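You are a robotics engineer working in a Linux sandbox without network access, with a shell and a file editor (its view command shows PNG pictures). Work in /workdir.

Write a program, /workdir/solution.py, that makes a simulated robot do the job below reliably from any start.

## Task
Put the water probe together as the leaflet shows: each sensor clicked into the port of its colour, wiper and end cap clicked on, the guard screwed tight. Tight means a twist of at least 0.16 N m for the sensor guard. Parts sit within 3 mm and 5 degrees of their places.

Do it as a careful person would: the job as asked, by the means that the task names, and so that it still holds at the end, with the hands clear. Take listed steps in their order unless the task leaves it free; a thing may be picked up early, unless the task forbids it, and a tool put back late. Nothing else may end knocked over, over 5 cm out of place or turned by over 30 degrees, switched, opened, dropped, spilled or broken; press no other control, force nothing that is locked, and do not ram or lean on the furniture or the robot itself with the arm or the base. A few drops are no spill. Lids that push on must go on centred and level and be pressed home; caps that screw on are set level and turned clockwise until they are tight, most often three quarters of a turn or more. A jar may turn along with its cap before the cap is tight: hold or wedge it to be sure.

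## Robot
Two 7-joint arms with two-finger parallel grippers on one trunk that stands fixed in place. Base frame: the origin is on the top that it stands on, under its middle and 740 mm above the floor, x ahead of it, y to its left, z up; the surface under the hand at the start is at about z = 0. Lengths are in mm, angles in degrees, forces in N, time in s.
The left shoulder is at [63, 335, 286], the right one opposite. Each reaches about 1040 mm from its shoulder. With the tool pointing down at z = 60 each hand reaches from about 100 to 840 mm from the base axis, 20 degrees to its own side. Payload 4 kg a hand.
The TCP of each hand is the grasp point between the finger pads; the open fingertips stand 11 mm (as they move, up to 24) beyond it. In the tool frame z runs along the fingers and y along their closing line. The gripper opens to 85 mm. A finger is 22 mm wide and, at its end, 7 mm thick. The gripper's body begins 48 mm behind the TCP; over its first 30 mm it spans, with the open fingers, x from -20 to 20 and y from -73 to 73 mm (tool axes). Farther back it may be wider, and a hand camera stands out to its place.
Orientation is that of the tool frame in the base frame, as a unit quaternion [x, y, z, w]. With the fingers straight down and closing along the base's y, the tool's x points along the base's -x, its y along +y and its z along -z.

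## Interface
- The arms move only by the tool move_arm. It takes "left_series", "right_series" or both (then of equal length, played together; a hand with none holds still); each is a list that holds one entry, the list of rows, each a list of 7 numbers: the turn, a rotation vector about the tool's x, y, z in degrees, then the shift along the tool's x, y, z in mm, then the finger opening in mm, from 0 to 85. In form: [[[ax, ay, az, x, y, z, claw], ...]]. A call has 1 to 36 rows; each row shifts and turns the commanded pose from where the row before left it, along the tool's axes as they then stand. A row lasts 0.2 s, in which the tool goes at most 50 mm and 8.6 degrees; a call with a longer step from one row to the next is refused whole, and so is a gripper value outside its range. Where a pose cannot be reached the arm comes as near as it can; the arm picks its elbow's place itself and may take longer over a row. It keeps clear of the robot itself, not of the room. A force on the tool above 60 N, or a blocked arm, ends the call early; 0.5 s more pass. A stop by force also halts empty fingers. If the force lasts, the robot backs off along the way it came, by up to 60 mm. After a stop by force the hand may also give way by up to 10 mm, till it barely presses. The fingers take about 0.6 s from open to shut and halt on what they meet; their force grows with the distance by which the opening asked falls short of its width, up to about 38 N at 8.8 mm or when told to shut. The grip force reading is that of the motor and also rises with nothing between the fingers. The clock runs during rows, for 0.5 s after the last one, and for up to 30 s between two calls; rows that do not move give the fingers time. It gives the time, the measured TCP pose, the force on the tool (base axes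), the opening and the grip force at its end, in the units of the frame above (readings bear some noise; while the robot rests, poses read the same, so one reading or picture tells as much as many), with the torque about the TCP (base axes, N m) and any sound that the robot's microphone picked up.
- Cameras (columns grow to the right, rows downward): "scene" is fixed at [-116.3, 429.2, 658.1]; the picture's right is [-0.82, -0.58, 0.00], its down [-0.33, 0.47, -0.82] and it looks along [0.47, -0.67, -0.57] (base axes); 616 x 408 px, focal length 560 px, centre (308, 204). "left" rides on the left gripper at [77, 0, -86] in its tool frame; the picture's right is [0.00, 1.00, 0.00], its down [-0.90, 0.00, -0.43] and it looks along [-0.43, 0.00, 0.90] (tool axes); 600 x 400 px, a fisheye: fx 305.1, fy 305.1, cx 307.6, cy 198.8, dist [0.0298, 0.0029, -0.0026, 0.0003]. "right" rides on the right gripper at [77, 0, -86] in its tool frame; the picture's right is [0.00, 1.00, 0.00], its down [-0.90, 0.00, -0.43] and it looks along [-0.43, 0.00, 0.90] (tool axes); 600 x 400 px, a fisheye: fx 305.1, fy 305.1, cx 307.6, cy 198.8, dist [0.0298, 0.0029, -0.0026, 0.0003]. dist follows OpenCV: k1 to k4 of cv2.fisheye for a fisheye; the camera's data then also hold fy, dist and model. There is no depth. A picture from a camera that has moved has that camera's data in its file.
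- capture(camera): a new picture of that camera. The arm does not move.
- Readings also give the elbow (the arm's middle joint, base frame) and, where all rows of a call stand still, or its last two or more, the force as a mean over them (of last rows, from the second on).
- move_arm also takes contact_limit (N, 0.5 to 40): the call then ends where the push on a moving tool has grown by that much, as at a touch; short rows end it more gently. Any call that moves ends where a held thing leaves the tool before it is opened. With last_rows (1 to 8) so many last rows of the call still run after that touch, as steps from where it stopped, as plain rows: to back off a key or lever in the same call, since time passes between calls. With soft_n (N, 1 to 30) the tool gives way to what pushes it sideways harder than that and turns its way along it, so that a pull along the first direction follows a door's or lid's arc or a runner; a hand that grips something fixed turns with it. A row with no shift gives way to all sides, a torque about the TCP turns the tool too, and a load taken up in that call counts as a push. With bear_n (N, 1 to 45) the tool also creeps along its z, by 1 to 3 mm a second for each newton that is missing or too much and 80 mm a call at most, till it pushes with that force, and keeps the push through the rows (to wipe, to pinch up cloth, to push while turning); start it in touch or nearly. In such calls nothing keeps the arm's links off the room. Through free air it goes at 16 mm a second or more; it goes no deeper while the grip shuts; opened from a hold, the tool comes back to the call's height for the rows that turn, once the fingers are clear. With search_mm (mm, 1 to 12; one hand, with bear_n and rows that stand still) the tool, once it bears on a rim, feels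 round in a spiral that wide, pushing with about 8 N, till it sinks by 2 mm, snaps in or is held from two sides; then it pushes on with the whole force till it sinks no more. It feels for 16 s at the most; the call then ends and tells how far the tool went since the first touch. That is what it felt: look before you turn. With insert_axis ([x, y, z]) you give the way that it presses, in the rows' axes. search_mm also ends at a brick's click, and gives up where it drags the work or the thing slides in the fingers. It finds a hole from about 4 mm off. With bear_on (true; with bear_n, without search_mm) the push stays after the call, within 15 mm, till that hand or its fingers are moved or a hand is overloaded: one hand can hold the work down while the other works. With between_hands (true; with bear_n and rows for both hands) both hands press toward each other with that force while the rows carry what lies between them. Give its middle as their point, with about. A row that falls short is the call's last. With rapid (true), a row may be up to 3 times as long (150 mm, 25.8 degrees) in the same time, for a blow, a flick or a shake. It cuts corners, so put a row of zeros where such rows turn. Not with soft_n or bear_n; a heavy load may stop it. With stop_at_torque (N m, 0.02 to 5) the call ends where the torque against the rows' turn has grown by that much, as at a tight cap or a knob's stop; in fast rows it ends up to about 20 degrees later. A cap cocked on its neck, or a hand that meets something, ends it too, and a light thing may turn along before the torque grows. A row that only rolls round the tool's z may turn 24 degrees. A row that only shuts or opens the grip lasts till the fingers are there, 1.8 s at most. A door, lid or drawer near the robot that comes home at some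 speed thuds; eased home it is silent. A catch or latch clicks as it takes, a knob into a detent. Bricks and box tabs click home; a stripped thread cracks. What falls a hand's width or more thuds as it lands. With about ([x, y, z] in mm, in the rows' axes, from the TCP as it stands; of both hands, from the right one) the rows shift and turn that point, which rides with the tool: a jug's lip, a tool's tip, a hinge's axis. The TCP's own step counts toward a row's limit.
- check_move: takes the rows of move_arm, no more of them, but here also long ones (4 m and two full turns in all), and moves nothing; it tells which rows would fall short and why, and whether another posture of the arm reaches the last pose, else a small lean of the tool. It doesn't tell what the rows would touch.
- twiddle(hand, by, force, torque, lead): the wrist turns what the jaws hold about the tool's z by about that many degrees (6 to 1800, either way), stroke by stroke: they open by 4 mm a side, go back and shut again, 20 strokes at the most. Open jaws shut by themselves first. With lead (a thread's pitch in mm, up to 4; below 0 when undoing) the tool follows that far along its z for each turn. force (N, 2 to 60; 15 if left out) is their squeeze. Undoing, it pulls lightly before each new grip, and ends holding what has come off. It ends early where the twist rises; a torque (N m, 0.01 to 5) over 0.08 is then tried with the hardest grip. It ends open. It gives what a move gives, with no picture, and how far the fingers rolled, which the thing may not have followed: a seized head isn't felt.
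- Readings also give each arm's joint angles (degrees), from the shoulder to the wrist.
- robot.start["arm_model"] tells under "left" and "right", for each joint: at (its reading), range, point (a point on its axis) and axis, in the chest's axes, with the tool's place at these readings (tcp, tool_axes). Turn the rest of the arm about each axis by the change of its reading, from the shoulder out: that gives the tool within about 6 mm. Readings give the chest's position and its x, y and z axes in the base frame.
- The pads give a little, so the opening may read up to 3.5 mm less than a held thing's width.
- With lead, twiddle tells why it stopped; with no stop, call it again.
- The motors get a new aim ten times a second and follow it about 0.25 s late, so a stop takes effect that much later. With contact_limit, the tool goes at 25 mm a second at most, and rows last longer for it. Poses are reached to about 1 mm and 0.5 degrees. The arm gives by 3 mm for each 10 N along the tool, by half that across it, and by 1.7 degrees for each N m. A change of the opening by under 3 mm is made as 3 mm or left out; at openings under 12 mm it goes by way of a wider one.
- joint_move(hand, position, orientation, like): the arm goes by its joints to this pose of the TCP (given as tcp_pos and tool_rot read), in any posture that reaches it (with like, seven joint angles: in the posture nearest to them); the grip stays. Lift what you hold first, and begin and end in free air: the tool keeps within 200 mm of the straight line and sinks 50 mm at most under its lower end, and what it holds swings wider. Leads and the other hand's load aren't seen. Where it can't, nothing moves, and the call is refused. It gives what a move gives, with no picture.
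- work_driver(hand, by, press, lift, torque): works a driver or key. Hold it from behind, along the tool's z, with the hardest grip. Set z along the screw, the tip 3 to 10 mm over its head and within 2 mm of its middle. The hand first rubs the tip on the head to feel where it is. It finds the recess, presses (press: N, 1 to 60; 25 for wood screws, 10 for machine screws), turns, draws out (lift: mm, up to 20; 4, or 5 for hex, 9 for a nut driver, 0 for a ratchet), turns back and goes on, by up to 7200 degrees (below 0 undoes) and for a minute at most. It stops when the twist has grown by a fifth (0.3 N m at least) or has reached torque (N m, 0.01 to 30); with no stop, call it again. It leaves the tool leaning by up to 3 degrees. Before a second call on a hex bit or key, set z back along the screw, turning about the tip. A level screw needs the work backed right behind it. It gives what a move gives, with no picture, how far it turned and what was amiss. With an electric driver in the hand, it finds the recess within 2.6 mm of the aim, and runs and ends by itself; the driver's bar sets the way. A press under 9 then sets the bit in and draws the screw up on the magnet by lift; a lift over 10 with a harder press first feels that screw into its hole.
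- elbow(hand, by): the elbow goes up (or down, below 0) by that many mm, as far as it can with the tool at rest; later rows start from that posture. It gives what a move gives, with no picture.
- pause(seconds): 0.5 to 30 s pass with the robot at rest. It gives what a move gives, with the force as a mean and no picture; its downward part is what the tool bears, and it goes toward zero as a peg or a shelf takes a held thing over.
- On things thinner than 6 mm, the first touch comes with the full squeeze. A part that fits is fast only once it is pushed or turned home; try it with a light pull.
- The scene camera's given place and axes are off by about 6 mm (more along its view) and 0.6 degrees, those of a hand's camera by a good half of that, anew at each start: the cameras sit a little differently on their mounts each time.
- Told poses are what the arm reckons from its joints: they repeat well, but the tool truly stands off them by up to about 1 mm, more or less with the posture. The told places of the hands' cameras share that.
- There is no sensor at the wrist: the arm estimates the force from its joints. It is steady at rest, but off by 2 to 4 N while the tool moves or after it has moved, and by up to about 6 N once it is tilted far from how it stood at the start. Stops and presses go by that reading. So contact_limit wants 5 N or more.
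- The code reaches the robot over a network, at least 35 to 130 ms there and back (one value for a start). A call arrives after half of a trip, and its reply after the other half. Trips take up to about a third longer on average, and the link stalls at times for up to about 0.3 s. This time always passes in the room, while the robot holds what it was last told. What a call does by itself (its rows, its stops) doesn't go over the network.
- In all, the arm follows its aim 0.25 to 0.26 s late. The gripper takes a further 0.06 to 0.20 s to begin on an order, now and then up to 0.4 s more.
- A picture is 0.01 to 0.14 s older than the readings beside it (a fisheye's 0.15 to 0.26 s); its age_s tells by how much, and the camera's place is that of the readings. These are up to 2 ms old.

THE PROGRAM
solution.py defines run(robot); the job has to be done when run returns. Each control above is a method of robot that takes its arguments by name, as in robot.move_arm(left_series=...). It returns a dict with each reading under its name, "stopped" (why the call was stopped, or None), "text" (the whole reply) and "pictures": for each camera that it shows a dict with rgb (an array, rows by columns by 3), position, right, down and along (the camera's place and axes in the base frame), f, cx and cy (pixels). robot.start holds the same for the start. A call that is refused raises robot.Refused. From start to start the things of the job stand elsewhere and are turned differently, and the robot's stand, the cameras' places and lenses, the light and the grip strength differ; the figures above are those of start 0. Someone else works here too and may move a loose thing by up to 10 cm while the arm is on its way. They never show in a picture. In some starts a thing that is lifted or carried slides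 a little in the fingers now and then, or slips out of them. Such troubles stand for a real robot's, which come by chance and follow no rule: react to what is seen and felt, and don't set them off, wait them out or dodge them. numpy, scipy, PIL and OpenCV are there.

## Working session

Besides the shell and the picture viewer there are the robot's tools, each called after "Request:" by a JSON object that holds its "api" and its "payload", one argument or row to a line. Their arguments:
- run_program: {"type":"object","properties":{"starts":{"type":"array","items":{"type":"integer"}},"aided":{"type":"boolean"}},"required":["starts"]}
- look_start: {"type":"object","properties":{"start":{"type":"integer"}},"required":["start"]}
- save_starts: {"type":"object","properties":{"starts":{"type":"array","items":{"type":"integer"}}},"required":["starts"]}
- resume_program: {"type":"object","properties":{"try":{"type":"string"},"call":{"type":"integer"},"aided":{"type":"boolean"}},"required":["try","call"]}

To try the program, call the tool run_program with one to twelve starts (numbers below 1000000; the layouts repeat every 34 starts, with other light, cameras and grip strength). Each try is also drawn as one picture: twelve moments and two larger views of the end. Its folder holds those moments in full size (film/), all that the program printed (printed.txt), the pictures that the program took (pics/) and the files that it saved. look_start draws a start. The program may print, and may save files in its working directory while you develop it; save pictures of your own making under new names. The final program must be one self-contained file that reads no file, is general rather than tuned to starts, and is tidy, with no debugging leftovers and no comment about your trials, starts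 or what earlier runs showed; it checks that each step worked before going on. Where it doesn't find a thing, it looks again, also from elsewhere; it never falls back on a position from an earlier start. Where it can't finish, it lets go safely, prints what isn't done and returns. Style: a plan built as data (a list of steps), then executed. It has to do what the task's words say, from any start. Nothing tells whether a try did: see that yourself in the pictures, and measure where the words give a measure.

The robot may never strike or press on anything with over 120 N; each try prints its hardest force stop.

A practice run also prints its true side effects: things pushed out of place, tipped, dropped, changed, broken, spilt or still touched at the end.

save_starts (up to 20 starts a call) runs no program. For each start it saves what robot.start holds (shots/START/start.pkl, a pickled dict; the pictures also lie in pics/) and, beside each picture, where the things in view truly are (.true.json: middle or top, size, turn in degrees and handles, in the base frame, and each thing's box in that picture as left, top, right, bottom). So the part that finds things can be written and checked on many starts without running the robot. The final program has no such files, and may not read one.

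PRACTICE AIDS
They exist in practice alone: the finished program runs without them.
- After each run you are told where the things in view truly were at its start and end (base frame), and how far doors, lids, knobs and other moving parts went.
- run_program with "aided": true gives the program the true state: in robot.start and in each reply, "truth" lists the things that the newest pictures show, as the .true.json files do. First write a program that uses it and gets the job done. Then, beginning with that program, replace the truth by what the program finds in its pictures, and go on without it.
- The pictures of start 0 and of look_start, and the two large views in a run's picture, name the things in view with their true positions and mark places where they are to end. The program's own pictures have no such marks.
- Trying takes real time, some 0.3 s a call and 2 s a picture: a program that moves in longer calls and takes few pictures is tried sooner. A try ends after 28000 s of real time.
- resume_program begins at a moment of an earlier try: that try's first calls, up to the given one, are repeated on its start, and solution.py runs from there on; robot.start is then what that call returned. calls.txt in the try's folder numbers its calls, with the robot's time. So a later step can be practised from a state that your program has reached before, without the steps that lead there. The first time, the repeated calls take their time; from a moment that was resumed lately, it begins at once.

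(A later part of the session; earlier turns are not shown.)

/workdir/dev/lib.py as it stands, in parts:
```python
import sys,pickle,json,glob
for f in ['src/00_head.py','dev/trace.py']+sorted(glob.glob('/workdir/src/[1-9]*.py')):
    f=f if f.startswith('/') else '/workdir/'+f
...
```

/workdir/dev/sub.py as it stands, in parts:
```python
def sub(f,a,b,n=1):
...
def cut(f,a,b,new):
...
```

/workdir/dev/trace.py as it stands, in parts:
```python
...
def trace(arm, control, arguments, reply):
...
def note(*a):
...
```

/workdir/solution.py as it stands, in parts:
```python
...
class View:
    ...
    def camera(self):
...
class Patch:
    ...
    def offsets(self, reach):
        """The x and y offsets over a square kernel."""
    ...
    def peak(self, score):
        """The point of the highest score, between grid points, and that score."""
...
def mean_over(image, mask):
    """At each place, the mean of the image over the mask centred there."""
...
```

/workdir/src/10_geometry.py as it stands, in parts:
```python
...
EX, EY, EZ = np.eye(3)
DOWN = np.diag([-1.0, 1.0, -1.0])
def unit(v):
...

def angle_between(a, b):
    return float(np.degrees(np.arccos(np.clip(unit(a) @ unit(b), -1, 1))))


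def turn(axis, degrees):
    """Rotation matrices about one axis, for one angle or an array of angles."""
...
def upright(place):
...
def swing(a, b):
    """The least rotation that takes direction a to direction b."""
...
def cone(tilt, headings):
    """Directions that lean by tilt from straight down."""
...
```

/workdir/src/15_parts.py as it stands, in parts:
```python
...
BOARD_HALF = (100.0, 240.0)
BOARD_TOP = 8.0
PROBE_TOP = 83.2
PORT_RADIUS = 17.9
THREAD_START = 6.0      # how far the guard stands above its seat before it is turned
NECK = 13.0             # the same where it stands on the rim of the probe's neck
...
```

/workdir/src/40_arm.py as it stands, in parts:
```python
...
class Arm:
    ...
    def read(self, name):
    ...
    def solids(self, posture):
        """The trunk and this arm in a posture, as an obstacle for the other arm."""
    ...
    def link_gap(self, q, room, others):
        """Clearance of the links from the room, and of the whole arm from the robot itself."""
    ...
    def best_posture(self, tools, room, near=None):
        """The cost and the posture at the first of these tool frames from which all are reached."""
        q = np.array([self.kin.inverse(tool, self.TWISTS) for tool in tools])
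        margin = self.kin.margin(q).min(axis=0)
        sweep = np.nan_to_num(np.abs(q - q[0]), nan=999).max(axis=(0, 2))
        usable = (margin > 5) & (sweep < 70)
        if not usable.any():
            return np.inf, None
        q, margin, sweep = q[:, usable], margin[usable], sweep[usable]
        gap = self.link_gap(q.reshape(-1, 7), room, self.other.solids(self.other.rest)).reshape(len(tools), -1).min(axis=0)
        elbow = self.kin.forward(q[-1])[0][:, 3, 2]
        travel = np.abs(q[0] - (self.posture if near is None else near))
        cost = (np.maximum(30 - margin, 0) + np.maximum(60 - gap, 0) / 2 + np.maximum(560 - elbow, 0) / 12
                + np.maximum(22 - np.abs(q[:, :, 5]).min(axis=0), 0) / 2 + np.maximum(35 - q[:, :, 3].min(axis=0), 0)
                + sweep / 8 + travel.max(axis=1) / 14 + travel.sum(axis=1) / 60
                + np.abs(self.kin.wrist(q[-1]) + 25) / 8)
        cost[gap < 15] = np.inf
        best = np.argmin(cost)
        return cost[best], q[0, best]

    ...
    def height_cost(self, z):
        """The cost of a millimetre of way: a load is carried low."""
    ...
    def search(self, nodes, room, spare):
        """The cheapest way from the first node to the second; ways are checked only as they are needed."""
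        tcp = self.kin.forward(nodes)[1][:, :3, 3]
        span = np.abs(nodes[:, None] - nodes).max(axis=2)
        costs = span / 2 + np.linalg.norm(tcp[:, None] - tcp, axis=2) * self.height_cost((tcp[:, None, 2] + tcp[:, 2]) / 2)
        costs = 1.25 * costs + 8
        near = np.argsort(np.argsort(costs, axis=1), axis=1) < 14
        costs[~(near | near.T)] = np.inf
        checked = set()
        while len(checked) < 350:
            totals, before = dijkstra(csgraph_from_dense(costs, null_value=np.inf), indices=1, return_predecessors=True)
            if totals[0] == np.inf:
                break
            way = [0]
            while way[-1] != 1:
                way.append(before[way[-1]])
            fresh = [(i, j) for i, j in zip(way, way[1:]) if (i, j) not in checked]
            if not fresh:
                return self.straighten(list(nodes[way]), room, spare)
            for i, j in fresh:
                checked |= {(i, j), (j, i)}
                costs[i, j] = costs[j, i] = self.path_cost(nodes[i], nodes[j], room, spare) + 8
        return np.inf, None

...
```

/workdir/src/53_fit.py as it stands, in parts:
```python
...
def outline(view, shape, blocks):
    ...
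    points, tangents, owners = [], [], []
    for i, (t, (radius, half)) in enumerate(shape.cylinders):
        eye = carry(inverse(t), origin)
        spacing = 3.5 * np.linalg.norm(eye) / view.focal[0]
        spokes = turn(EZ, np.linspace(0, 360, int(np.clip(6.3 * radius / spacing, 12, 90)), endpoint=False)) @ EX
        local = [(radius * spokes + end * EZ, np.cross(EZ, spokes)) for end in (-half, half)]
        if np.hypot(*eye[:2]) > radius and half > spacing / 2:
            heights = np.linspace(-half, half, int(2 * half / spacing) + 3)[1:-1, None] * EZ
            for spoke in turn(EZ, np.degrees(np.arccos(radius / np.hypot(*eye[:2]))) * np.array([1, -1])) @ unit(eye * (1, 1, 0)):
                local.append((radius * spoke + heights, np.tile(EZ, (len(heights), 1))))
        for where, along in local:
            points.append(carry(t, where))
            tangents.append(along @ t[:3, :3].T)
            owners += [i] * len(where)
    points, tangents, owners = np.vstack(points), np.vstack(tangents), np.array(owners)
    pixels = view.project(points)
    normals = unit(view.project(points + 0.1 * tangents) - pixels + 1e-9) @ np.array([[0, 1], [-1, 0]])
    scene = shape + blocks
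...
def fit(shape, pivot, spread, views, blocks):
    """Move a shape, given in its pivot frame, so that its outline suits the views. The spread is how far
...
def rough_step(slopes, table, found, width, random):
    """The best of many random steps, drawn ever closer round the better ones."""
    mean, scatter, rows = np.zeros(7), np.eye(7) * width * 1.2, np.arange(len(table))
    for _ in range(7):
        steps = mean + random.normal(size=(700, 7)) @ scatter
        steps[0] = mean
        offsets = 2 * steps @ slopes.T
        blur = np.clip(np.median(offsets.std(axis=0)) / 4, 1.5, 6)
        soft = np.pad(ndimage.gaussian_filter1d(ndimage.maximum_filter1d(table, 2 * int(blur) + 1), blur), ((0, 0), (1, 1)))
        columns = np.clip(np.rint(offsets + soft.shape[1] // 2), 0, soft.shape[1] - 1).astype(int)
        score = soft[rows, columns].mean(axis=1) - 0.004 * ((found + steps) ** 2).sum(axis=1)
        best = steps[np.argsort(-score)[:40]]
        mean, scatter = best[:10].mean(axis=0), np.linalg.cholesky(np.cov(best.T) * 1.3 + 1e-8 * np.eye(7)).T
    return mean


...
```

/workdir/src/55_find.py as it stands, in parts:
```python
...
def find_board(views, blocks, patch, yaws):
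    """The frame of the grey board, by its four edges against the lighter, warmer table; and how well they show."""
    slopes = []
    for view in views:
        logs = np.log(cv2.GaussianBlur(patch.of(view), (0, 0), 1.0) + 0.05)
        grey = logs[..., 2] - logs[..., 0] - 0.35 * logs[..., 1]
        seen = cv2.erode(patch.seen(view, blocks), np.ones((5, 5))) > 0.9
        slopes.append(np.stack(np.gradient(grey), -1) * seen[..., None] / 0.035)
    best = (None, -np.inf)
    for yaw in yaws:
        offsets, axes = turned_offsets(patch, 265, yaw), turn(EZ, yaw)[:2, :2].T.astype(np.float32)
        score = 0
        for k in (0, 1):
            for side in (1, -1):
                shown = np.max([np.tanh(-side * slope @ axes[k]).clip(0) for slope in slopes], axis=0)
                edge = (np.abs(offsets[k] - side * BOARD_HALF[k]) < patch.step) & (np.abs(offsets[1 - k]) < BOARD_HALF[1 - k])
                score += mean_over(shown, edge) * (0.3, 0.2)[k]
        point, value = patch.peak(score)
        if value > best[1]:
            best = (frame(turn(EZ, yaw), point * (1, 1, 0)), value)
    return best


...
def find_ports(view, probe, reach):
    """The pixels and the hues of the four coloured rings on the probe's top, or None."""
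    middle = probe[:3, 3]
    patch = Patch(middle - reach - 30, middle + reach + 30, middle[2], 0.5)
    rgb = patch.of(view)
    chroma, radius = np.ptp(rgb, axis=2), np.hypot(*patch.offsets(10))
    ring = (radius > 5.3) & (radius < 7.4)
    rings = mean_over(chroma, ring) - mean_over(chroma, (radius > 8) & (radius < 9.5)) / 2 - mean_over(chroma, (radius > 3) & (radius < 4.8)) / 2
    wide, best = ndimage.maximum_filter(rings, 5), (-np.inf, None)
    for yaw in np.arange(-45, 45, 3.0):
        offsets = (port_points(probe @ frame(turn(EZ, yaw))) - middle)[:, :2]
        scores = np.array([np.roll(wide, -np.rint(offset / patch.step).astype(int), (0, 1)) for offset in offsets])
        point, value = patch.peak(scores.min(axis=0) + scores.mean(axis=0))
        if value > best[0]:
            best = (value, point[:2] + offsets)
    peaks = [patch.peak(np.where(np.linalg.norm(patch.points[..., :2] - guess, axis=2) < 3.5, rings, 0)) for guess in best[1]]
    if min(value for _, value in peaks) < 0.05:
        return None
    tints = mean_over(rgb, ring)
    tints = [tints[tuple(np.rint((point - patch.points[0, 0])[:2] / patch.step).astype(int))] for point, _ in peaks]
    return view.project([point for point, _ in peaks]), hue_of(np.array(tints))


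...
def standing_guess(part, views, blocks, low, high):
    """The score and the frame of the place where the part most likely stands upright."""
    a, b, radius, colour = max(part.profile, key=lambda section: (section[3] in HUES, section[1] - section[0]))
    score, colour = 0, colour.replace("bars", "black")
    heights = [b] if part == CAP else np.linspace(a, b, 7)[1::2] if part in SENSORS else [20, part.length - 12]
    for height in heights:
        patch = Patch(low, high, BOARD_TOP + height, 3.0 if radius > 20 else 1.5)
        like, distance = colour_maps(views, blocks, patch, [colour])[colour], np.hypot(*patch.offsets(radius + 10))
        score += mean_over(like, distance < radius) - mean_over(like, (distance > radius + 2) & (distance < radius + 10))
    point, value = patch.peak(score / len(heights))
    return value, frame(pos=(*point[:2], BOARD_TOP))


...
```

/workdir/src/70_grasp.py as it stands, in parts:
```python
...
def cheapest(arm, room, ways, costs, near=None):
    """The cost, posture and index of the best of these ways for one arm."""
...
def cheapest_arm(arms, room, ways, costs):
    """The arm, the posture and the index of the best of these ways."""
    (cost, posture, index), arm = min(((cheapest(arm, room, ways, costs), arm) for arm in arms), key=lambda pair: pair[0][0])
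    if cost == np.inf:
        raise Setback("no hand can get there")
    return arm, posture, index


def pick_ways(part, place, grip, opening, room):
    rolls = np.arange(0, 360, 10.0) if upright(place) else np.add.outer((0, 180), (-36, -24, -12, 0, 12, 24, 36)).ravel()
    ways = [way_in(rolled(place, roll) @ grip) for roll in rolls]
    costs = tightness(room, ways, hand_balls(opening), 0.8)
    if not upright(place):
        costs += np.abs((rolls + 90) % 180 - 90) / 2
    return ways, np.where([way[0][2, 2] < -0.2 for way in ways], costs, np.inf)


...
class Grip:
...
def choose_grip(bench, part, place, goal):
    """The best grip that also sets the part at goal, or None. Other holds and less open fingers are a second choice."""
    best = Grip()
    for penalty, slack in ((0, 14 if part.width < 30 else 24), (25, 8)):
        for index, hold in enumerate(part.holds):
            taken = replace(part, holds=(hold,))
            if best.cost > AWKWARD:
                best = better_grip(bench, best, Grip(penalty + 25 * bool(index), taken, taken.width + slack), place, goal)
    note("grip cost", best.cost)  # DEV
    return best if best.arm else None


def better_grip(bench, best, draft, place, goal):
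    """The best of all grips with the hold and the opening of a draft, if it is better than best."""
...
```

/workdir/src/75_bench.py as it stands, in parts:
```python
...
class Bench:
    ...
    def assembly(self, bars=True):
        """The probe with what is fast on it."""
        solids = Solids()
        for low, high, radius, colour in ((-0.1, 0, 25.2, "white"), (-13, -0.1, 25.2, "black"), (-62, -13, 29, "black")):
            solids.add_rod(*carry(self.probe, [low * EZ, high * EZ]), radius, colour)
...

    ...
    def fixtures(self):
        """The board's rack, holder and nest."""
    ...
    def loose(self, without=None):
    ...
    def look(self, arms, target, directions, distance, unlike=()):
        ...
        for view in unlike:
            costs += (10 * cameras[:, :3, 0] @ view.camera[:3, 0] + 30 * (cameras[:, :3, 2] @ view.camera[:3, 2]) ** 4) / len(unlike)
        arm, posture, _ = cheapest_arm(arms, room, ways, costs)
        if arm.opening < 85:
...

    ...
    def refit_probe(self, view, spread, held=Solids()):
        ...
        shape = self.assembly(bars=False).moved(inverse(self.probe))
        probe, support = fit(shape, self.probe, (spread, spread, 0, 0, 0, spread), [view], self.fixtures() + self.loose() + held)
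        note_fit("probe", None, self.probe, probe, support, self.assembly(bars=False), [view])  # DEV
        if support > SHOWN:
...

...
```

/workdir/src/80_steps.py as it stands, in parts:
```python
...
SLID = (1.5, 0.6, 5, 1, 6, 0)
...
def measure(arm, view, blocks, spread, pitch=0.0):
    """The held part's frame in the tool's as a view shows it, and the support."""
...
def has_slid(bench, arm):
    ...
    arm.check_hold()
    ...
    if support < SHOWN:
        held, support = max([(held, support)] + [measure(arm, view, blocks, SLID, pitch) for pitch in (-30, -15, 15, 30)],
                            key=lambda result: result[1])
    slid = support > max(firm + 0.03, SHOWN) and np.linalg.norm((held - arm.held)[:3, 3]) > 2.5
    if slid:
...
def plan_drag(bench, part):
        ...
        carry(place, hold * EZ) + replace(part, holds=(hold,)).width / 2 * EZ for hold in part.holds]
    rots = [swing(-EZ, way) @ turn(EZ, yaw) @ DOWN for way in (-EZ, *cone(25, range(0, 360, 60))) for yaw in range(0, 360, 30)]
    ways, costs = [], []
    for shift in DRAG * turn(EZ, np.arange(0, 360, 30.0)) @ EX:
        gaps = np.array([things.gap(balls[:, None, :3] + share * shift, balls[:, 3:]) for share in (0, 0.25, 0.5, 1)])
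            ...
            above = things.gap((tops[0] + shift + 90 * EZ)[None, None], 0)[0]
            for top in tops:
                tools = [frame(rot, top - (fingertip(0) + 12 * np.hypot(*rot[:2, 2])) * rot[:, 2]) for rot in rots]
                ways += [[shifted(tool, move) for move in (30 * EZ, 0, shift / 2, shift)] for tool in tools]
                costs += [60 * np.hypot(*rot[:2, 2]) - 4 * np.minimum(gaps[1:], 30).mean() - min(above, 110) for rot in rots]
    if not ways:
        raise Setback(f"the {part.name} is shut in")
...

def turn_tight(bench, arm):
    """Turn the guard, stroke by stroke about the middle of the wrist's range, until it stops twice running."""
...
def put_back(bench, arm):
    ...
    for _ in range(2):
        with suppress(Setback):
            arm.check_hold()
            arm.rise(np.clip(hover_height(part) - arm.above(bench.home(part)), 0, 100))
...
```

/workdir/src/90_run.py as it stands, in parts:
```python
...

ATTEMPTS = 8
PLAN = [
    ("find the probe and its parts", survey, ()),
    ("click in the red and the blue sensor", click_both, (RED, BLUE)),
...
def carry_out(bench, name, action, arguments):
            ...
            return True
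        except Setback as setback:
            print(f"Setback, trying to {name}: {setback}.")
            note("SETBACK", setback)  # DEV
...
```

```bash
cd /workdir; cat > /tmp/e.py <<'E'
exec(open('dev/sub.py').read())
sub('40_arm.py','''        gap = self.link_gap(q.reshape(-1, 7), room, self.other.solids(self.other.rest)).reshape(len(tools), -1).min(axis=0)
''','''        gap = self.link_gap(q.reshape(-1, 7), room, self.other.solids(self.other.rest))
        gap = gap.reshape(len(tools), -1).min(axis=0)
''')
sub('40_arm.py','''        costs = span / 2 + np.linalg.norm(tcp[:, None] - tcp, axis=2) * self.height_cost((tcp[:, None, 2] + tcp[:, 2]) / 2)
        costs = 1.25 * costs + 8
''','''        length, height = np.linalg.norm(tcp[:, None] - tcp, axis=2), (tcp[:, None, 2] + tcp[:, 2]) / 2
        costs = 1.25 * (span / 2 + length * self.height_cost(height)) + 8
''')
sub('53_fit.py','''            for spoke in turn(EZ, np.degrees(np.arccos(radius / np.hypot(*eye[:2]))) * np.array([1, -1])) @ unit(eye * (1, 1, 0)):
''','''            grazing = np.degrees(np.arccos(radius / np.hypot(*eye[:2])))
            for spoke in turn(EZ, np.array([grazing, -grazing])) @ unit(eye * (1, 1, 0)):
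''')
sub('53_fit.py','''        soft = np.pad(ndimage.gaussian_filter1d(ndimage.maximum_filter1d(table, 2 * int(blur) + 1), blur), ((0, 0), (1, 1)))
''','''        soft = ndimage.gaussian_filter1d(ndimage.maximum_filter1d(table, 2 * int(blur) + 1), blur)
        soft = np.pad(soft, ((0, 0), (1, 1)))
''')
sub('55_find.py','''                edge = (np.abs(offsets[k] - side * BOARD_HALF[k]) < patch.step) & (np.abs(offsets[1 - k]) < BOARD_HALF[1 - k])
''','''                edge = np.abs(offsets[k] - side * BOARD_HALF[k]) < patch.step
                edge &= np.abs(offsets[1 - k]) < BOARD_HALF[1 - k]
''')
sub('55_find.py','''    ring = (radius > 5.3) & (radius < 7.4)
    rings = mean_over(chroma, ring) - mean_over(chroma, (radius > 8) & (radius < 9.5)) / 2 - mean_over(chroma, (radius > 3) & (radius < 4.8)) / 2
''','''    inner, ring, outer = ((radius > low) & (radius < high) for low, high in ((3, 4.8), (5.3, 7.4), (8, 9.5)))
    rings = mean_over(chroma, ring) - (mean_over(chroma, inner) + mean_over(chroma, outer)) / 2
''')
sub('55_find.py','''    peaks = [patch.peak(np.where(np.linalg.norm(patch.points[..., :2] - guess, axis=2) < 3.5, rings, 0)) for guess in best[1]]
''','''    peaks = [patch.peak(np.where(np.linalg.norm(patch.points[..., :2] - guess, axis=2) < 3.5, rings, 0))
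             for guess in best[1]]
''')
sub('55_find.py','''        score += mean_over(like, distance < radius) - mean_over(like, (distance > radius + 2) & (distance < radius + 10))
''','''        around = (distance > radius + 2) & (distance < radius + 10)
        score += mean_over(like, distance < radius) - mean_over(like, around)
''')
sub('70_grasp.py','''    (cost, posture, index), arm = min(((cheapest(arm, room, ways, costs), arm) for arm in arms), key=lambda pair: pair[0][0])
''','''    offers = [(*cheapest(arm, room, ways, costs), arm) for arm in arms]
    cost, posture, index, arm = min(offers, key=lambda offer: offer[0])
''')
sub('70_grasp.py','''    rolls = np.arange(0, 360, 10.0) if upright(place) else np.add.outer((0, 180), (-36, -24, -12, 0, 12, 24, 36)).ravel()
''','''    rolls = np.arange(0, 360, 10.0) if upright(place) else np.add.outer((0, 180), np.arange(-36, 37, 12)).ravel()
''')
sub('70_grasp.py','''                best = better_grip(bench, best, Grip(penalty + 25 * bool(index), taken, taken.width + slack), place, goal)
''','''                draft = Grip(penalty + 25 * bool(index), taken, taken.width + slack)
                best = better_grip(bench, best, draft, place, goal)
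''')
sub('75_bench.py','''in ((-0.1, 0, 25.2, "white"), (-13, -0.1, 25.2, "black"), (-62, -13, 29, "black")):''','in PROBE_PROFILE:')
sub('15_parts.py','PROBE_TOP = 83.2\n','PROBE_TOP = 83.2\nPROBE_PROFILE = ((-0.1, 0, 25.2, "white"), (-13, -0.1, 25.2, "black"), (-62, -13, 29, "black"))\n')
sub('75_bench.py','''            costs += (10 * cameras[:, :3, 0] @ view.camera[:3, 0] + 30 * (cameras[:, :3, 2] @ view.camera[:3, 2]) ** 4) / len(unlike)
''','''            same_right, same_along = (cameras[:, :3, k] @ view.camera[:3, k] for k in (0, 2))
            costs += (10 * same_right + 30 * same_along ** 4) / len(unlike)
''')
sub('75_bench.py','''        probe, support = fit(shape, self.probe, (spread, spread, 0, 0, 0, spread), [view], self.fixtures() + self.loose() + held)
''','''        blocks = self.fixtures() + self.loose() + held
        probe, support = fit(shape, self.probe, (spread, spread, 0, 0, 0, spread), [view], blocks)
''')
sub('80_steps.py','''        held, support = max([(held, support)] + [measure(arm, view, blocks, SLID, pitch) for pitch in (-30, -15, 15, 30)],
                            key=lambda result: result[1])
''','''        turned = [measure(arm, view, blocks, SLID, pitch) for pitch in (-30, -15, 15, 30)]
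        held, support = max([(held, support), *turned], key=lambda result: result[1])
''')
sub('80_steps.py','''    rots = [swing(-EZ, way) @ turn(EZ, yaw) @ DOWN for way in (-EZ, *cone(25, range(0, 360, 60))) for yaw in range(0, 360, 30)]
''','''    rots = [swing(-EZ, way) @ turn(EZ, yaw) @ DOWN
            for way in (-EZ, *cone(25, range(0, 360, 60))) for yaw in range(0, 360, 30)]
''')
sub('80_steps.py','''                costs += [60 * np.hypot(*rot[:2, 2]) - 4 * np.minimum(gaps[1:], 30).mean() - min(above, 110) for rot in rots]
''','''                costs += [60 * np.hypot(*rot[:2, 2]) - gain for rot in rots]
''')
sub('80_steps.py','''            for top in tops:
''','''            gain = 4 * np.minimum(gaps[1:], 30).mean() + min(above, 110)
            for top in tops:
''')
cut('10_geometry.py','def angle_between','def turn','')
open('dev/trace.py','a').write('''def angle_between(a, b):
    return float(np.degrees(np.arccos(np.clip(unit(a) @ unit(b), -1, 1))))
''')
sub('90_run.py','''        except Setback as setback:
''','''        except TROUBLES as setback:
''')
sub('90_run.py','''            with suppress(Setback):
''','''            note("TRACE", "" if isinstance(setback, Setback) else __import__("traceback").format_exc())  # DEV
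            with suppress(*TROUBLES):
''')
sub('90_run.py','ATTEMPTS = 8\n','ATTEMPTS = 8\nTROUBLES = (Setback, ArithmeticError, LookupError, ValueError)\n')
E
python /tmp/e.py; python dev/final.py; sed -n '/^def plan_drag/,/^def make_way/p' solution.py; tail -50 solution.py
```

```text
1934 lines; long: 0
unused: []
leftovers: []
def plan_drag(bench, part):
    """The arm, its posture and the tool's way for drawing a part by its top towards more room."""
    place, room = bench.places[part], bench.room(part)
    balls, things = part.balls(place), bench.things(part) + bench.robot_base()
    if (balls[:, 2] - balls[:, 3]).max() < BOARD_TOP - 1:
        things.boxes.append(bench.ground().boxes[1])
    tops = [carry(place, part.length * EZ)] if upright(place) else [
        carry(place, hold * EZ) + replace(part, holds=(hold,)).width / 2 * EZ for hold in part.holds]
    rots = [swing(-EZ, way) @ turn(EZ, yaw) @ DOWN
            for way in (-EZ, *cone(25, range(0, 360, 60))) for yaw in range(0, 360, 30)]
    ways, costs = [], []
    for shift in DRAG * turn(EZ, np.arange(0, 360, 30.0)) @ EX:
        gaps = np.array([things.gap(balls[:, None, :3] + share * shift, balls[:, 3:]) for share in (0, 0.25, 0.5, 1)])
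        if gaps.min() > min(gaps[0].min(), 0) - 1:
            above = things.gap((tops[0] + shift + 90 * EZ)[None, None], 0)[0]
            gain = 4 * np.minimum(gaps[1:], 30).mean() + min(above, 110)
            for top in tops:
                tools = [frame(rot, top - (fingertip(0) + 12 * np.hypot(*rot[:2, 2])) * rot[:, 2]) for rot in rots]
                ways += [[shifted(tool, move) for move in (30 * EZ, 0, shift / 2, shift)] for tool in tools]
                costs += [60 * np.hypot(*rot[:2, 2]) - gain for rot in rots]
    if not ways:
        raise Setback(f"the {part.name} is shut in")
    costs = np.array(costs) - min(costs) + tightness(room, ways, hand_balls(0), 0.8)
    arm, posture, index = cheapest_arm(bench.arms, room, ways, costs)
    return arm, posture, ways[index]


def drag(bench, part):
    arm, posture, way = plan_drag(bench, part)
    arm.set_opening(0)
    bench.go(arm, posture, bench.room())
    arm.feel(shifted(way[1], -6 * EZ), 2.5)
    arm.slide(shifted(arm.tool, way[-1][:3, 3] - way[1][:3, 3] - EZ), 4, contact_limit=14)
    arm.rise(50)


def make_way(bench, part):
    """Put back what is carried, and draw back the hands."""
    for arm in bench.arms:
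        if arm.part and arm.part not in bench.places:
            with suppress(Setback):
                put_back(bench, arm)
        arm.part = None
        if arm.tool[2, 3] < 250:
            if arm.read("gripper_width") > 4:
                arm.set_opening(min(arm.read("gripper_width") + 8, 85))
            arm.withdraw(bench.room())


# ---------------------------------------------------------------- the plan

ATTEMPTS = 8
TROUBLES = (Setback, ArithmeticError, LookupError, ValueError)
PLAN = [
    ("find the probe and its parts", survey, ()),
    ("click in the red and the blue sensor", click_both, (RED, BLUE)),
    ("click in the green and the yellow sensor", click_both, (GREEN, YELLOW)),
    ("click in the wiper", click_home, (WIPER,)),
    ("screw the guard tight", screw_on, (GUARD,)),
    ("click on the end cap", click_home, (CAP,)),
    ("take the hands clear", clear_hands, ()),
]


def carry_out(bench, name, action, arguments):
    """Try one step until it has worked, looking the bench over again after a setback. Tells whether it did."""
    for attempt in range(ATTEMPTS):
        try:
            if attempt and arguments:
                bench.look_over()
            action(bench, *arguments)
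            print(f"Done: {name}.")
            return True
        except TROUBLES as setback:
            print(f"Setback, trying to {name}: {setback}.")
            with suppress(*TROUBLES):
                back_off(bench)
    return False


def run(robot):
    bench = Bench(robot)
    for index, step in enumerate(PLAN):
        if not carry_out(bench, *step):
            print("Not done: " + "; ".join(name for name, _, _ in PLAN[index:]) + ".")
            return
    print("The probe is put together.")
```

Request:
{"api": "run_program", "payload": {
  "starts": [70,52,35,37,38,39,40,41,42,43,45,46]
}}

```text
start 70: the program ran to its end; ended at 886 s after 409 calls; force stops 0; side effects: none; picture: runs/035_start70/film.png
truly, at the start (base frame, mm): blue sensor middle [162.0, 330.0, 40.0], turned -90.0 degrees; red sensor middle [162.0, 240.0, 43.0], turned -90.0 degrees; yellow sensor middle [162.0, 285.0, 44.0], turned -90.0 degrees; green sensor middle [162.0, 375.0, 44.0], turned -90.0 degrees; wiper middle [235.0, 317.0, 16.0], turned 109.0 degrees; sensor guard middle [175.0, 60.0, 37.0], turned -178.0 degrees; end cap middle [273.0, 40.0, 17.0], turned 63.0 degrees; water probe leaflet middle [440.0, 271.0, 143.0], turned -94.0 degrees; probe body middle [222.0, 180.0, 46.0], turned -90.0 degrees; grey work board middle [237.0, 180.0, 11.0], turned -90.0 degrees
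truly, at the end (base frame, mm): blue sensor middle [234.0, 191.0, 101.0], turned -37.0 degrees; red sensor middle [233.0, 166.0, 104.0], turned -93.0 degrees; yellow sensor middle [209.0, 192.0, 105.0], turned -77.0 degrees; green sensor middle [208.0, 167.0, 105.0], turned 105.0 degrees; wiper middle [221.0, 179.0, 113.0], turned -49.0 degrees; sensor guard middle [221.0, 179.0, 118.0], turned -91.0 degrees; end cap middle [221.0, 179.0, 168.0], turned 61.0 degrees
Done: find the probe and its parts.
Done: click in the red and the blue sensor.
Done: click in the green and the yellow sensor.
Done: click in the wiper.
Done: screw the guard tight.
Done: click on the end cap.
Done: take the hands clear.
The probe is put together.

start 52: the program ran to its end; ended at 890 s after 443 calls; force stops 0; side effects: none; picture: runs/035_start52/film.png
truly, at the start (base frame, mm): blue sensor middle [212.0, 380.0, 40.0], turned -90.0 degrees; red sensor middle [212.0, 290.0, 43.0], turned -90.0 degrees; yellow sensor middle [212.0, 335.0, 44.0], turned -90.0 degrees; green sensor middle [212.0, 425.0, 44.0], turned -90.0 degrees; wiper middle [296.0, 410.0, 16.0], turned 83.0 degrees; sensor guard middle [307.0, 309.0, 37.0], turned -162.0 degrees; end cap middle [368.0, 93.0, 17.0], turned 172.0 degrees; water probe leaflet middle [494.0, 230.0, 143.0], turned -90.0 degrees; probe body middle [272.0, 230.0, 46.0], turned -90.0 degrees; grey work board middle [287.0, 230.0, 11.0], turned -90.0 degrees
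truly, at the end (base frame, mm): blue sensor middle [286.0, 242.0, 101.0], turned -25.0 degrees; red sensor middle [282.0, 217.0, 104.0], turned -100.0 degrees; yellow sensor middle [262.0, 246.0, 105.0], turned -10.0 degrees; green sensor middle [257.0, 221.0, 105.0], turned -115.0 degrees; wiper middle [272.0, 232.0, 113.0], turned 65.0 degrees; sensor guard middle [272.0, 232.0, 118.0], turned 33.0 degrees; end cap middle [272.0, 232.0, 168.0], turned 117.0 degrees
Done: find the probe and its parts.
Done: click in the red and the blue sensor.
Done: click in the green and the yellow sensor.
Done: click in the wiper.
Done: screw the guard tight.
Done: click on the end cap.
Done: take the hands clear.
The probe is put together.

start 35: the program ran to its end; ended at 851 s after 425 calls; force stops 0; side effects: none; picture: runs/035_start35/film.png
truly, at the start (base frame, mm): blue sensor middle [212.0, 380.0, 40.0], turned -90.0 degrees; red sensor middle [212.0, 290.0, 43.0], turned -90.0 degrees; yellow sensor middle [212.0, 335.0, 44.0], turned -90.0 degrees; green sensor middle [212.0, 425.0, 44.0], turned -90.0 degrees; wiper middle [302.0, 352.0, 16.0], turned 93.0 degrees; sensor guard middle [215.0, -1.0, 37.0], turned -90.0 degrees; end cap middle [343.0, 101.0, 17.0], turned 135.0 degrees; water probe leaflet middle [493.0, 222.0, 143.0], turned -93.0 degrees; probe body middle [272.0, 230.0, 46.0], turned -90.0 degrees; grey work board middle [287.0, 230.0, 11.0], turned -90.0 degrees
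truly, at the end (base frame, mm): blue sensor middle [283.0, 242.0, 101.0], turned -15.0 degrees; red sensor middle [283.0, 217.0, 104.0], turned -105.0 degrees; yellow sensor middle [258.0, 242.0, 105.0], turned 0.0 degrees; green sensor middle [258.0, 217.0, 105.0], turned -104.0 degrees; wiper middle [271.0, 230.0, 113.0], turned 75.0 degrees; sensor guard middle [271.0, 230.0, 118.0], turned 43.0 degrees; end cap middle [271.0, 230.0, 168.0], turned 103.0 degrees
Setback, trying to find the probe and its parts: the probe's ports are not to be seen.
Done: find the probe and its parts.
Done: click in the red and the blue sensor.
Done: click in the green and the yellow sensor.
Done: click in the wiper.
Done: screw the guard tight.
Done: click on the end cap.
Done: take the hands clear.
The probe is put together.

start 37: the program ran to its end; ended at 920 s after 440 calls; force stops 0; side effects: none; picture: runs/035_start37/film.png
truly, at the start (base frame, mm): blue sensor middle [212.0, -20.0, 40.0], turned -90.0 degrees; red sensor middle [212.0, -110.0, 43.0], turned -90.0 degrees; yellow sensor middle [212.0, -65.0, 44.0], turned -90.0 degrees; green sensor middle [212.0, 25.0, 44.0], turned -90.0 degrees; wiper middle [182.0, 79.0, 12.0], turned 143.0 degrees; sensor guard middle [230.0, -321.0, 37.0], turned 151.0 degrees; end cap middle [376.0, -205.0, 17.0], turned -86.0 degrees; water probe leaflet middle [499.0, -164.0, 143.0], turned -91.0 degrees; probe body middle [272.0, -170.0, 46.0], turned -90.0 degrees
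truly, at the end (base frame, mm): blue sensor middle [285.0, -157.0, 101.0], turned -90.0 degrees; red sensor middle [285.0, -182.0, 104.0], turned -74.0 degrees; yellow sensor middle [260.0, -157.0, 105.0], turned -105.0 degrees; green sensor middle [260.0, -182.0, 105.0], turned -105.0 degrees; wiper middle [272.0, -170.0, 113.0], turned -59.0 degrees; sensor guard middle [272.0, -170.0, 118.0], turned 88.0 degrees; end cap middle [272.0, -170.0, 168.0], turned 169.0 degrees
Done: find the probe and its parts.
Done: click in the red and the blue sensor.
Done: click in the green and the yellow sensor.
Done: click in the wiper.
Setback, trying to screw the guard tight: the left arm has no room to turn the guard.
Done: screw the guard tight.
Done: click on the end cap.
Done: take the hands clear.
The probe is put together.

start 38: the program ran to its end; ended at 790 s after 389 calls; force stops 0; side effects: none; picture: runs/035_start38/film.png
truly, at the start (base frame, mm): blue sensor middle [212.0, 180.0, 40.0], turned -90.0 degrees; red sensor middle [212.0, 90.0, 43.0], turned -90.0 degrees; yellow sensor middle [212.0, 135.0, 44.0], turned -90.0 degrees; green sensor middle [212.0, 225.0, 44.0], turned -90.0 degrees; wiper middle [295.0, 259.0, 12.0], turned 137.0 degrees; sensor guard middle [171.0, -188.0, 35.0], turned 180.0 degrees; end cap middle [366.0, -158.0, 17.0], turned 165.0 degrees; water probe leaflet middle [502.0, -74.0, 143.0], turned -91.0 degrees; probe body middle [272.0, 30.0, 46.0], turned -90.0 degrees; grey work board middle [287.0, 30.0, 11.0], turned -90.0 degrees
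truly, at the end (base frame, mm): blue sensor middle [283.0, 40.0, 101.0], turned -93.0 degrees; red sensor middle [282.0, 15.0, 104.0], turned -125.0 degrees; yellow sensor middle [258.0, 42.0, 105.0], turned 147.0 degrees; green sensor middle [257.0, 17.0, 105.0], turned -173.0 degrees; wiper middle [270.0, 28.0, 113.0], turned 58.0 degrees; sensor guard middle [270.0, 28.0, 118.0], turned 152.0 degrees; end cap middle [270.0, 28.0, 168.0], turned -140.0 degrees
Done: find the probe and its parts.
Done: click in the red and the blue sensor.
Done: click in the green and the yellow sensor.
Done: click in the wiper.
Done: screw the guard tight.
Done: click on the end cap.
Done: take the hands clear.
The probe is put together.

start 39: the program ran to its end; ended at 1069 s after 505 calls; force stops 0; side effects: none; picture: runs/035_start39/film.png
truly, at the start (base frame, mm): blue sensor middle [212.0, 380.0, 40.0], turned -90.0 degrees; red sensor middle [212.0, 290.0, 43.0], turned -90.0 degrees; yellow sensor middle [212.0, 335.0, 44.0], turned -90.0 degrees; green sensor middle [212.0, 425.0, 44.0], turned -90.0 degrees; wiper middle [305.0, 291.0, 16.0], turned 102.0 degrees; sensor guard middle [212.0, 88.0, 37.0], turned 121.0 degrees; end cap middle [358.0, 61.0, 17.0], turned 125.0 degrees; water probe leaflet middle [500.0, 180.0, 143.0], turned -92.0 degrees; probe body middle [272.0, 230.0, 46.0], turned -90.0 degrees; grey work board middle [287.0, 230.0, 11.0], turned -90.0 degrees
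truly, at the end (base frame, mm): blue sensor middle [284.0, 241.0, 101.0], turned -17.0 degrees; red sensor middle [283.0, 216.0, 104.0], turned -91.0 degrees; yellow sensor middle [259.0, 242.0, 105.0], turned -5.0 degrees; green sensor middle [258.0, 217.0, 105.0], turned -102.0 degrees; wiper middle [271.0, 229.0, 113.0], turned -124.0 degrees; sensor guard middle [271.0, 229.0, 118.0], turned -117.0 degrees; end cap middle [271.0, 229.0, 168.0], turned 174.0 degrees
Done: find the probe and its parts.
Done: click in the red and the blue sensor.
Done: click in the green and the yellow sensor.
Setback, trying to click in the wiper: the part is not in the fingers.
Done: click in the wiper.
Done: screw the guard tight.
Done: click on the end cap.
Done: take the hands clear.
The probe is put together.

start 40: the program ran to its end; ended at 953 s after 475 calls; force stops 0; side effects: none; picture: runs/035_start40/film.png
truly, at the start (base frame, mm): blue sensor middle [212.0, 180.0, 40.0], turned -90.0 degrees; red sensor middle [212.0, 90.0, 43.0], turned -90.0 degrees; yellow sensor middle [212.0, 135.0, 44.0], turned -90.0 degrees; green sensor middle [212.0, 225.0, 44.0], turned -90.0 degrees; wiper middle [310.0, 158.0, 16.0], turned 109.0 degrees; sensor guard middle [206.0, -54.0, 37.0], turned 171.0 degrees; end cap middle [365.0, 74.0, 17.0], turned 110.0 degrees; water probe leaflet middle [498.0, 54.0, 143.0], turned -90.0 degrees; probe body middle [272.0, 30.0, 46.0], turned -90.0 degrees; grey work board middle [287.0, 30.0, 11.0], turned -90.0 degrees
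truly, at the end (base frame, mm): blue sensor middle [285.0, 43.0, 101.0], turned -74.0 degrees; red sensor middle [286.0, 18.0, 104.0], turned -104.0 degrees; yellow sensor middle [260.0, 42.0, 105.0], turned 151.0 degrees; green sensor middle [261.0, 17.0, 105.0], turned 164.0 degrees; wiper middle [273.0, 30.0, 113.0], turned 65.0 degrees; sensor guard middle [273.0, 30.0, 118.0], turned 66.0 degrees; end cap middle [273.0, 30.0, 168.0], turned 64.0 degrees
Done: find the probe and its parts.
Done: click in the red and the blue sensor.
Done: click in the green and the yellow sensor.
Done: click in the wiper.
Setback, trying to screw the guard tight: the left arm has no room to turn the guard.
Setback, trying to screw the guard tight: the left arm has no room to turn the guard.
Done: screw the guard tight.
Done: click on the end cap.
Done: take the hands clear.
The probe is put together.

start 41: the program ran to its end; ended at 839 s after 397 calls; force stops 0; side effects: none; picture: runs/035_start41/film.png
truly, at the start (base frame, mm): blue sensor middle [212.0, 280.0, 40.0], turned -90.0 degrees; red sensor middle [212.0, 190.0, 43.0], turned -90.0 degrees; yellow sensor middle [212.0, 235.0, 44.0], turned -90.0 degrees; green sensor middle [212.0, 325.0, 44.0], turned -90.0 degrees; wiper middle [321.0, 219.0, 16.0], turned -17.0 degrees; sensor guard middle [241.0, 21.0, 37.0], turned -146.0 degrees; end cap middle [357.0, 78.0, 17.0], turned -147.0 degrees; water probe leaflet middle [493.0, 170.0, 143.0], turned -89.0 degrees; probe body middle [272.0, 130.0, 46.0], turned -90.0 degrees; grey work board middle [287.0, 130.0, 11.0], turned -90.0 degrees
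truly, at the end (base frame, mm): blue sensor middle [284.0, 141.0, 101.0], turned -17.0 degrees; red sensor middle [284.0, 116.0, 104.0], turned -106.0 degrees; yellow sensor middle [259.0, 142.0, 105.0], turned -61.0 degrees; green sensor middle [259.0, 117.0, 105.0], turned 103.0 degrees; wiper middle [272.0, 129.0, 113.0], turned 85.0 degrees; sensor guard middle [272.0, 129.0, 118.0], turned 123.0 degrees; end cap middle [272.0, 129.0, 168.0], turned 137.0 degrees
Done: find the probe and its parts.
Done: click in the red and the blue sensor.
Done: click in the green and the yellow sensor.
Done: click in the wiper.
Done: screw the guard tight.
Done: click on the end cap.
Done: take the hands clear.
The probe is put together.

start 42: the program ran to its end; ended at 1133 s after 531 calls; force stops 0; side effects: none; picture: runs/035_start42/film.png
truly, at the start (base frame, mm): blue sensor middle [212.0, 380.0, 40.0], turned -90.0 degrees; red sensor middle [212.0, 290.0, 43.0], turned -90.0 degrees; yellow sensor middle [212.0, 335.0, 44.0], turned -90.0 degrees; green sensor middle [212.0, 425.0, 44.0], turned -90.0 degrees; wiper middle [275.0, 302.0, 16.0], turned -159.0 degrees; sensor guard middle [254.0, 151.0, 37.0], turned -120.0 degrees; end cap middle [363.0, 101.0, 17.0], turned 5.0 degrees; water probe leaflet middle [494.0, 218.0, 143.0], turned -90.0 degrees; probe body middle [272.0, 230.0, 46.0], turned -90.0 degrees; grey work board middle [287.0, 230.0, 11.0], turned -90.0 degrees
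truly, at the end (base frame, mm): red sensor middle [285.0, 217.0, 104.0], turned -90.0 degrees; yellow sensor middle [260.0, 242.0, 105.0], turned 0.0 degrees; green sensor middle [260.0, 217.0, 105.0], turned -105.0 degrees; wiper middle [273.0, 230.0, 113.0], turned 107.0 degrees; sensor guard middle [273.0, 230.0, 118.0], turned 159.0 degrees; end cap middle [273.0, 230.0, 168.0], turned 20.0 degrees
Done: find the probe and its parts.
Done: click in the red and the blue sensor.
Done: click in the green and the yellow sensor.
Setback, trying to click in the wiper: the left arm was stopped: stopped (left hand): the held thing left the tool; the commanded pose is now the measured one.
Done: click in the wiper.
Done: screw the guard tight.
Done: click on the end cap.
Done: take the hands clear.
The probe is put together.

start 43: the program ran to its end; ended at 816 s after 404 calls; force stops 0; side effects: none; picture: runs/035_start43/film.png
truly, at the start (base frame, mm): blue sensor middle [212.0, 280.0, 40.0], turned -90.0 degrees; red sensor middle [212.0, 190.0, 43.0], turned -90.0 degrees; yellow sensor middle [212.0, 235.0, 44.0], turned -90.0 degrees; green sensor middle [212.0, 325.0, 44.0], turned -90.0 degrees; wiper middle [260.0, 394.0, 12.0], turned -20.0 degrees; sensor guard middle [263.0, 36.0, 37.0], turned -150.0 degrees; end cap middle [325.0, 235.0, 17.0], turned 151.0 degrees; water probe leaflet middle [488.0, 114.0, 143.0], turned -91.0 degrees; probe body middle [272.0, 130.0, 46.0], turned -90.0 degrees; grey work board middle [287.0, 130.0, 11.0], turned -90.0 degrees
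truly, at the end (base frame, mm): blue sensor middle [286.0, 142.0, 101.0], turned -21.0 degrees; red sensor middle [283.0, 117.0, 104.0], turned -111.0 degrees; yellow sensor middle [261.0, 144.0, 105.0], turned -66.0 degrees; green sensor middle [258.0, 119.0, 105.0], turned 100.0 degrees; wiper middle [272.0, 131.0, 113.0], turned 81.0 degrees; sensor guard middle [272.0, 131.0, 118.0], turned -96.0 degrees; end cap middle [272.0, 131.0, 168.0], turned 127.0 degrees
Done: find the probe and its parts.
Done: click in the red and the blue sensor.
Done: click in the green and the yellow sensor.
Done: click in the wiper.
Done: screw the guard tight.
Done: click on the end cap.
Done: take the hands clear.
The probe is put together.

start 45: the program ran to its end; ended at 799 s after 380 calls; force stops 0; side effects: none; picture: runs/035_start45/film.png
truly, at the start (base frame, mm): blue sensor middle [212.0, -20.0, 40.0], turned -90.0 degrees; red sensor middle [212.0, -110.0, 43.0], turned -90.0 degrees; yellow sensor middle [212.0, -65.0, 44.0], turned -90.0 degrees; green sensor middle [212.0, 25.0, 44.0], turned -90.0 degrees; wiper middle [261.0, -233.0, 16.0], turned -143.0 degrees; sensor guard middle [300.0, -385.0, 37.0], turned -130.0 degrees; end cap middle [363.0, -231.0, 17.0], turned -32.0 degrees; water probe leaflet middle [494.0, -170.0, 143.0], turned -90.0 degrees; probe body middle [272.0, -170.0, 46.0], turned -90.0 degrees; grey work board middle [287.0, -170.0, 11.0], turned -90.0 degrees
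truly, at the end (base frame, mm): blue sensor middle [284.0, -158.0, 101.0], turned -88.0 degrees; red sensor middle [285.0, -183.0, 104.0], turned -74.0 degrees; yellow sensor middle [259.0, -158.0, 105.0], turned -104.0 degrees; green sensor middle [260.0, -183.0, 105.0], turned -105.0 degrees; wiper middle [272.0, -170.0, 113.0], turned 118.0 degrees; sensor guard middle [272.0, -170.0, 118.0], turned 70.0 degrees; end cap middle [272.0, -170.0, 168.0], turned 177.0 degrees
Done: find the probe and its parts.
Done: click in the red and the blue sensor.
Done: click in the green and the yellow sensor.
Done: click in the wiper.
Done: screw the guard tight.
Done: click on the end cap.
Done: take the hands clear.
The probe is put together.

start 46: the program ran to its end; ended at 909 s after 437 calls; force stops 0; side effects: none; picture: runs/035_start46/film.png
truly, at the start (base frame, mm): blue sensor middle [212.0, -20.0, 40.0], turned -90.0 degrees; red sensor middle [212.0, -110.0, 43.0], turned -90.0 degrees; yellow sensor middle [212.0, -65.0, 44.0], turned -90.0 degrees; green sensor middle [212.0, 25.0, 44.0], turned -90.0 degrees; wiper middle [244.0, 68.0, 12.0], turned 44.0 degrees; sensor guard middle [207.0, -334.0, 37.0], turned 180.0 degrees; end cap middle [359.0, -207.0, 17.0], turned 160.0 degrees; water probe leaflet middle [498.0, -189.0, 143.0], turned -90.0 degrees; probe body middle [272.0, -170.0, 46.0], turned -90.0 degrees; grey work board middle [287.0, -170.0, 11.0], turned -90.0 degrees
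truly, at the end (base frame, mm): blue sensor middle [284.0, -159.0, 101.0], turned -90.0 degrees; red sensor middle [284.0, -184.0, 104.0], turned -76.0 degrees; yellow sensor middle [259.0, -158.0, 105.0], turned -105.0 degrees; green sensor middle [259.0, -183.0, 105.0], turned -106.0 degrees; wiper middle [271.0, -171.0, 113.0], turned 75.0 degrees; sensor guard middle [271.0, -171.0, 118.0], turned 133.0 degrees; end cap middle [271.0, -171.0, 168.0], turned 110.0 degrees
Done: find the probe and its parts.
Done: click in the red and the blue sensor.
Done: click in the green and the yellow sensor.
Done: click in the wiper.
Setback, trying to screw the guard tight: the left arm has no room to turn the guard.
Done: screw the guard tight.
Done: click on the end cap.
Done: take the hands clear.
The probe is put together.
```

View /workdir/runs/035_start42/film.png

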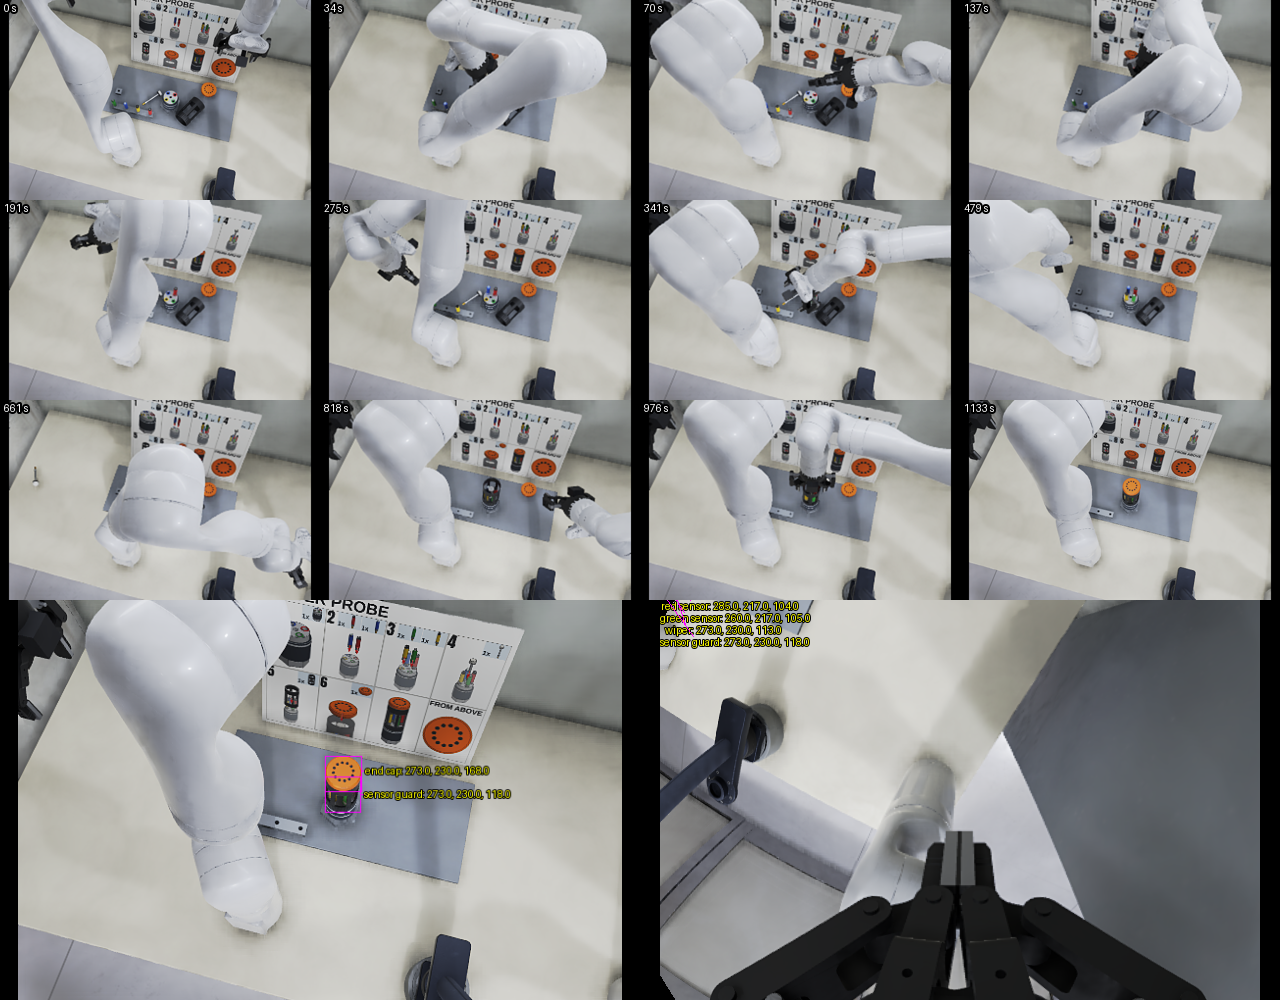

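```bash
cd /workdir; cp solution.py dev/final_035.py; ls runs/035_start35/pics | head -40; head -50 runs/035_start35/calls.txt | cut -c1-160; grep -n -B8 -A3 twiddle runs/035_start40/calls.txt | cut -c1-200 | head -40
```

```text
000_left.json
000_left.png
000_right.json
000_right.png
000_scene.json
000_scene.png
001_scene.json
001_scene.png
002_left.json
002_left.png
003_right.json
003_right.png
011_left.json
011_left.png
018_left.json
018_left.png
020_left.json
020_left.png
026_left.json
026_left.png
028_left.json
028_left.png
032_left.json
032_left.png
034_left.json
034_left.png
038_scene.json
038_scene.png
039_left.json
039_left.png
040_right.json
040_right.png
044_left.json
044_left.png
046_left.json
046_left.png
050_left.json
050_left.png
057_left.json
057_left.png
1 0.1 s capture
2 0.1 s capture
3 0.2 s capture
4 4.1 s joint_move
5 7.6 s joint_move
6 11.2 s joint_move
7 14.6 s joint_move
8 18.3 s joint_move
9 18.4 s capture
10 21.6 s joint_move
11 24.5 s joint_move
12 27.9 s joint_move
13 30.0 s joint_move
14 30.1 s capture
15 31.6 s joint_move
16 31.7 s capture
17 36.0 s joint_move
18 39.6 s joint_move
19 42.6 s joint_move
20 42.7 s capture
21 44.8 s joint_move
22 44.9 s capture
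23 47.7 s joint_move
24 50.3 s joint_move
25 50.4 s capture
26 51.7 s joint_move
27 51.8 s capture
28 52.8 s move_arm
29 54.4 s move_arm
30 54.5 s capture
31 54.6 s capture
32 54.7 s capture
33 58.5 s joint_move
34 62.0 s joint_move
35 62.1 s capture
36 66.1 s joint_move
37 66.1 s capture
38 68.9 s joint_move
39 71.4 s joint_move
40 71.5 s capture
41 74.7 s joint_move
42 77.6 s joint_move
43 80.6 s joint_move
44 83.3 s joint_move
45 83.4 s capture
46 86.5 s joint_move
47 86.6 s capture
48 89.7 s joint_move
49 89.7 s capture
50 92.9 s joint_move
383-383 724.8 s move_arm
384-384 726.9 s joint_move
385-385 727.0 s capture
386-386 729.5 s move_arm
387-387 731.4 s move_arm
388-388 733.2 s move_arm
389-389 735.1 s move_arm
390-390 736.7 s move_arm
391:391 745.1 s twiddle
392-392 746.1 s move_arm
393-393 748.6 s move_arm
394:394 757.1 s twiddle
395-395 758.1 s move_arm
396-396 760.6 s move_arm
397:397 769.0 s twiddle
398-398 770.0 s move_arm
399-399 772.4 s move_arm
400:400 780.8 s twiddle
401-401 781.8 s move_arm
402-402 784.2 s move_arm
403:403 792.6 s twiddle
404-404 793.7 s move_arm
405-405 796.2 s move_arm
406:406 804.9 s twiddle
407-407 805.9 s move_arm
408-408 808.3 s move_arm
409:409 816.4 s twiddle
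410-410 817.4 s move_arm
411-411 819.8 s move_arm
412:412 834.2 s twiddle
413-413 835.3 s move_arm
414:414 847.4 s twiddle
415-415 848.6 s move_arm
416-416 850.3 s move_arm
417-417 851.8 s move_arm
```

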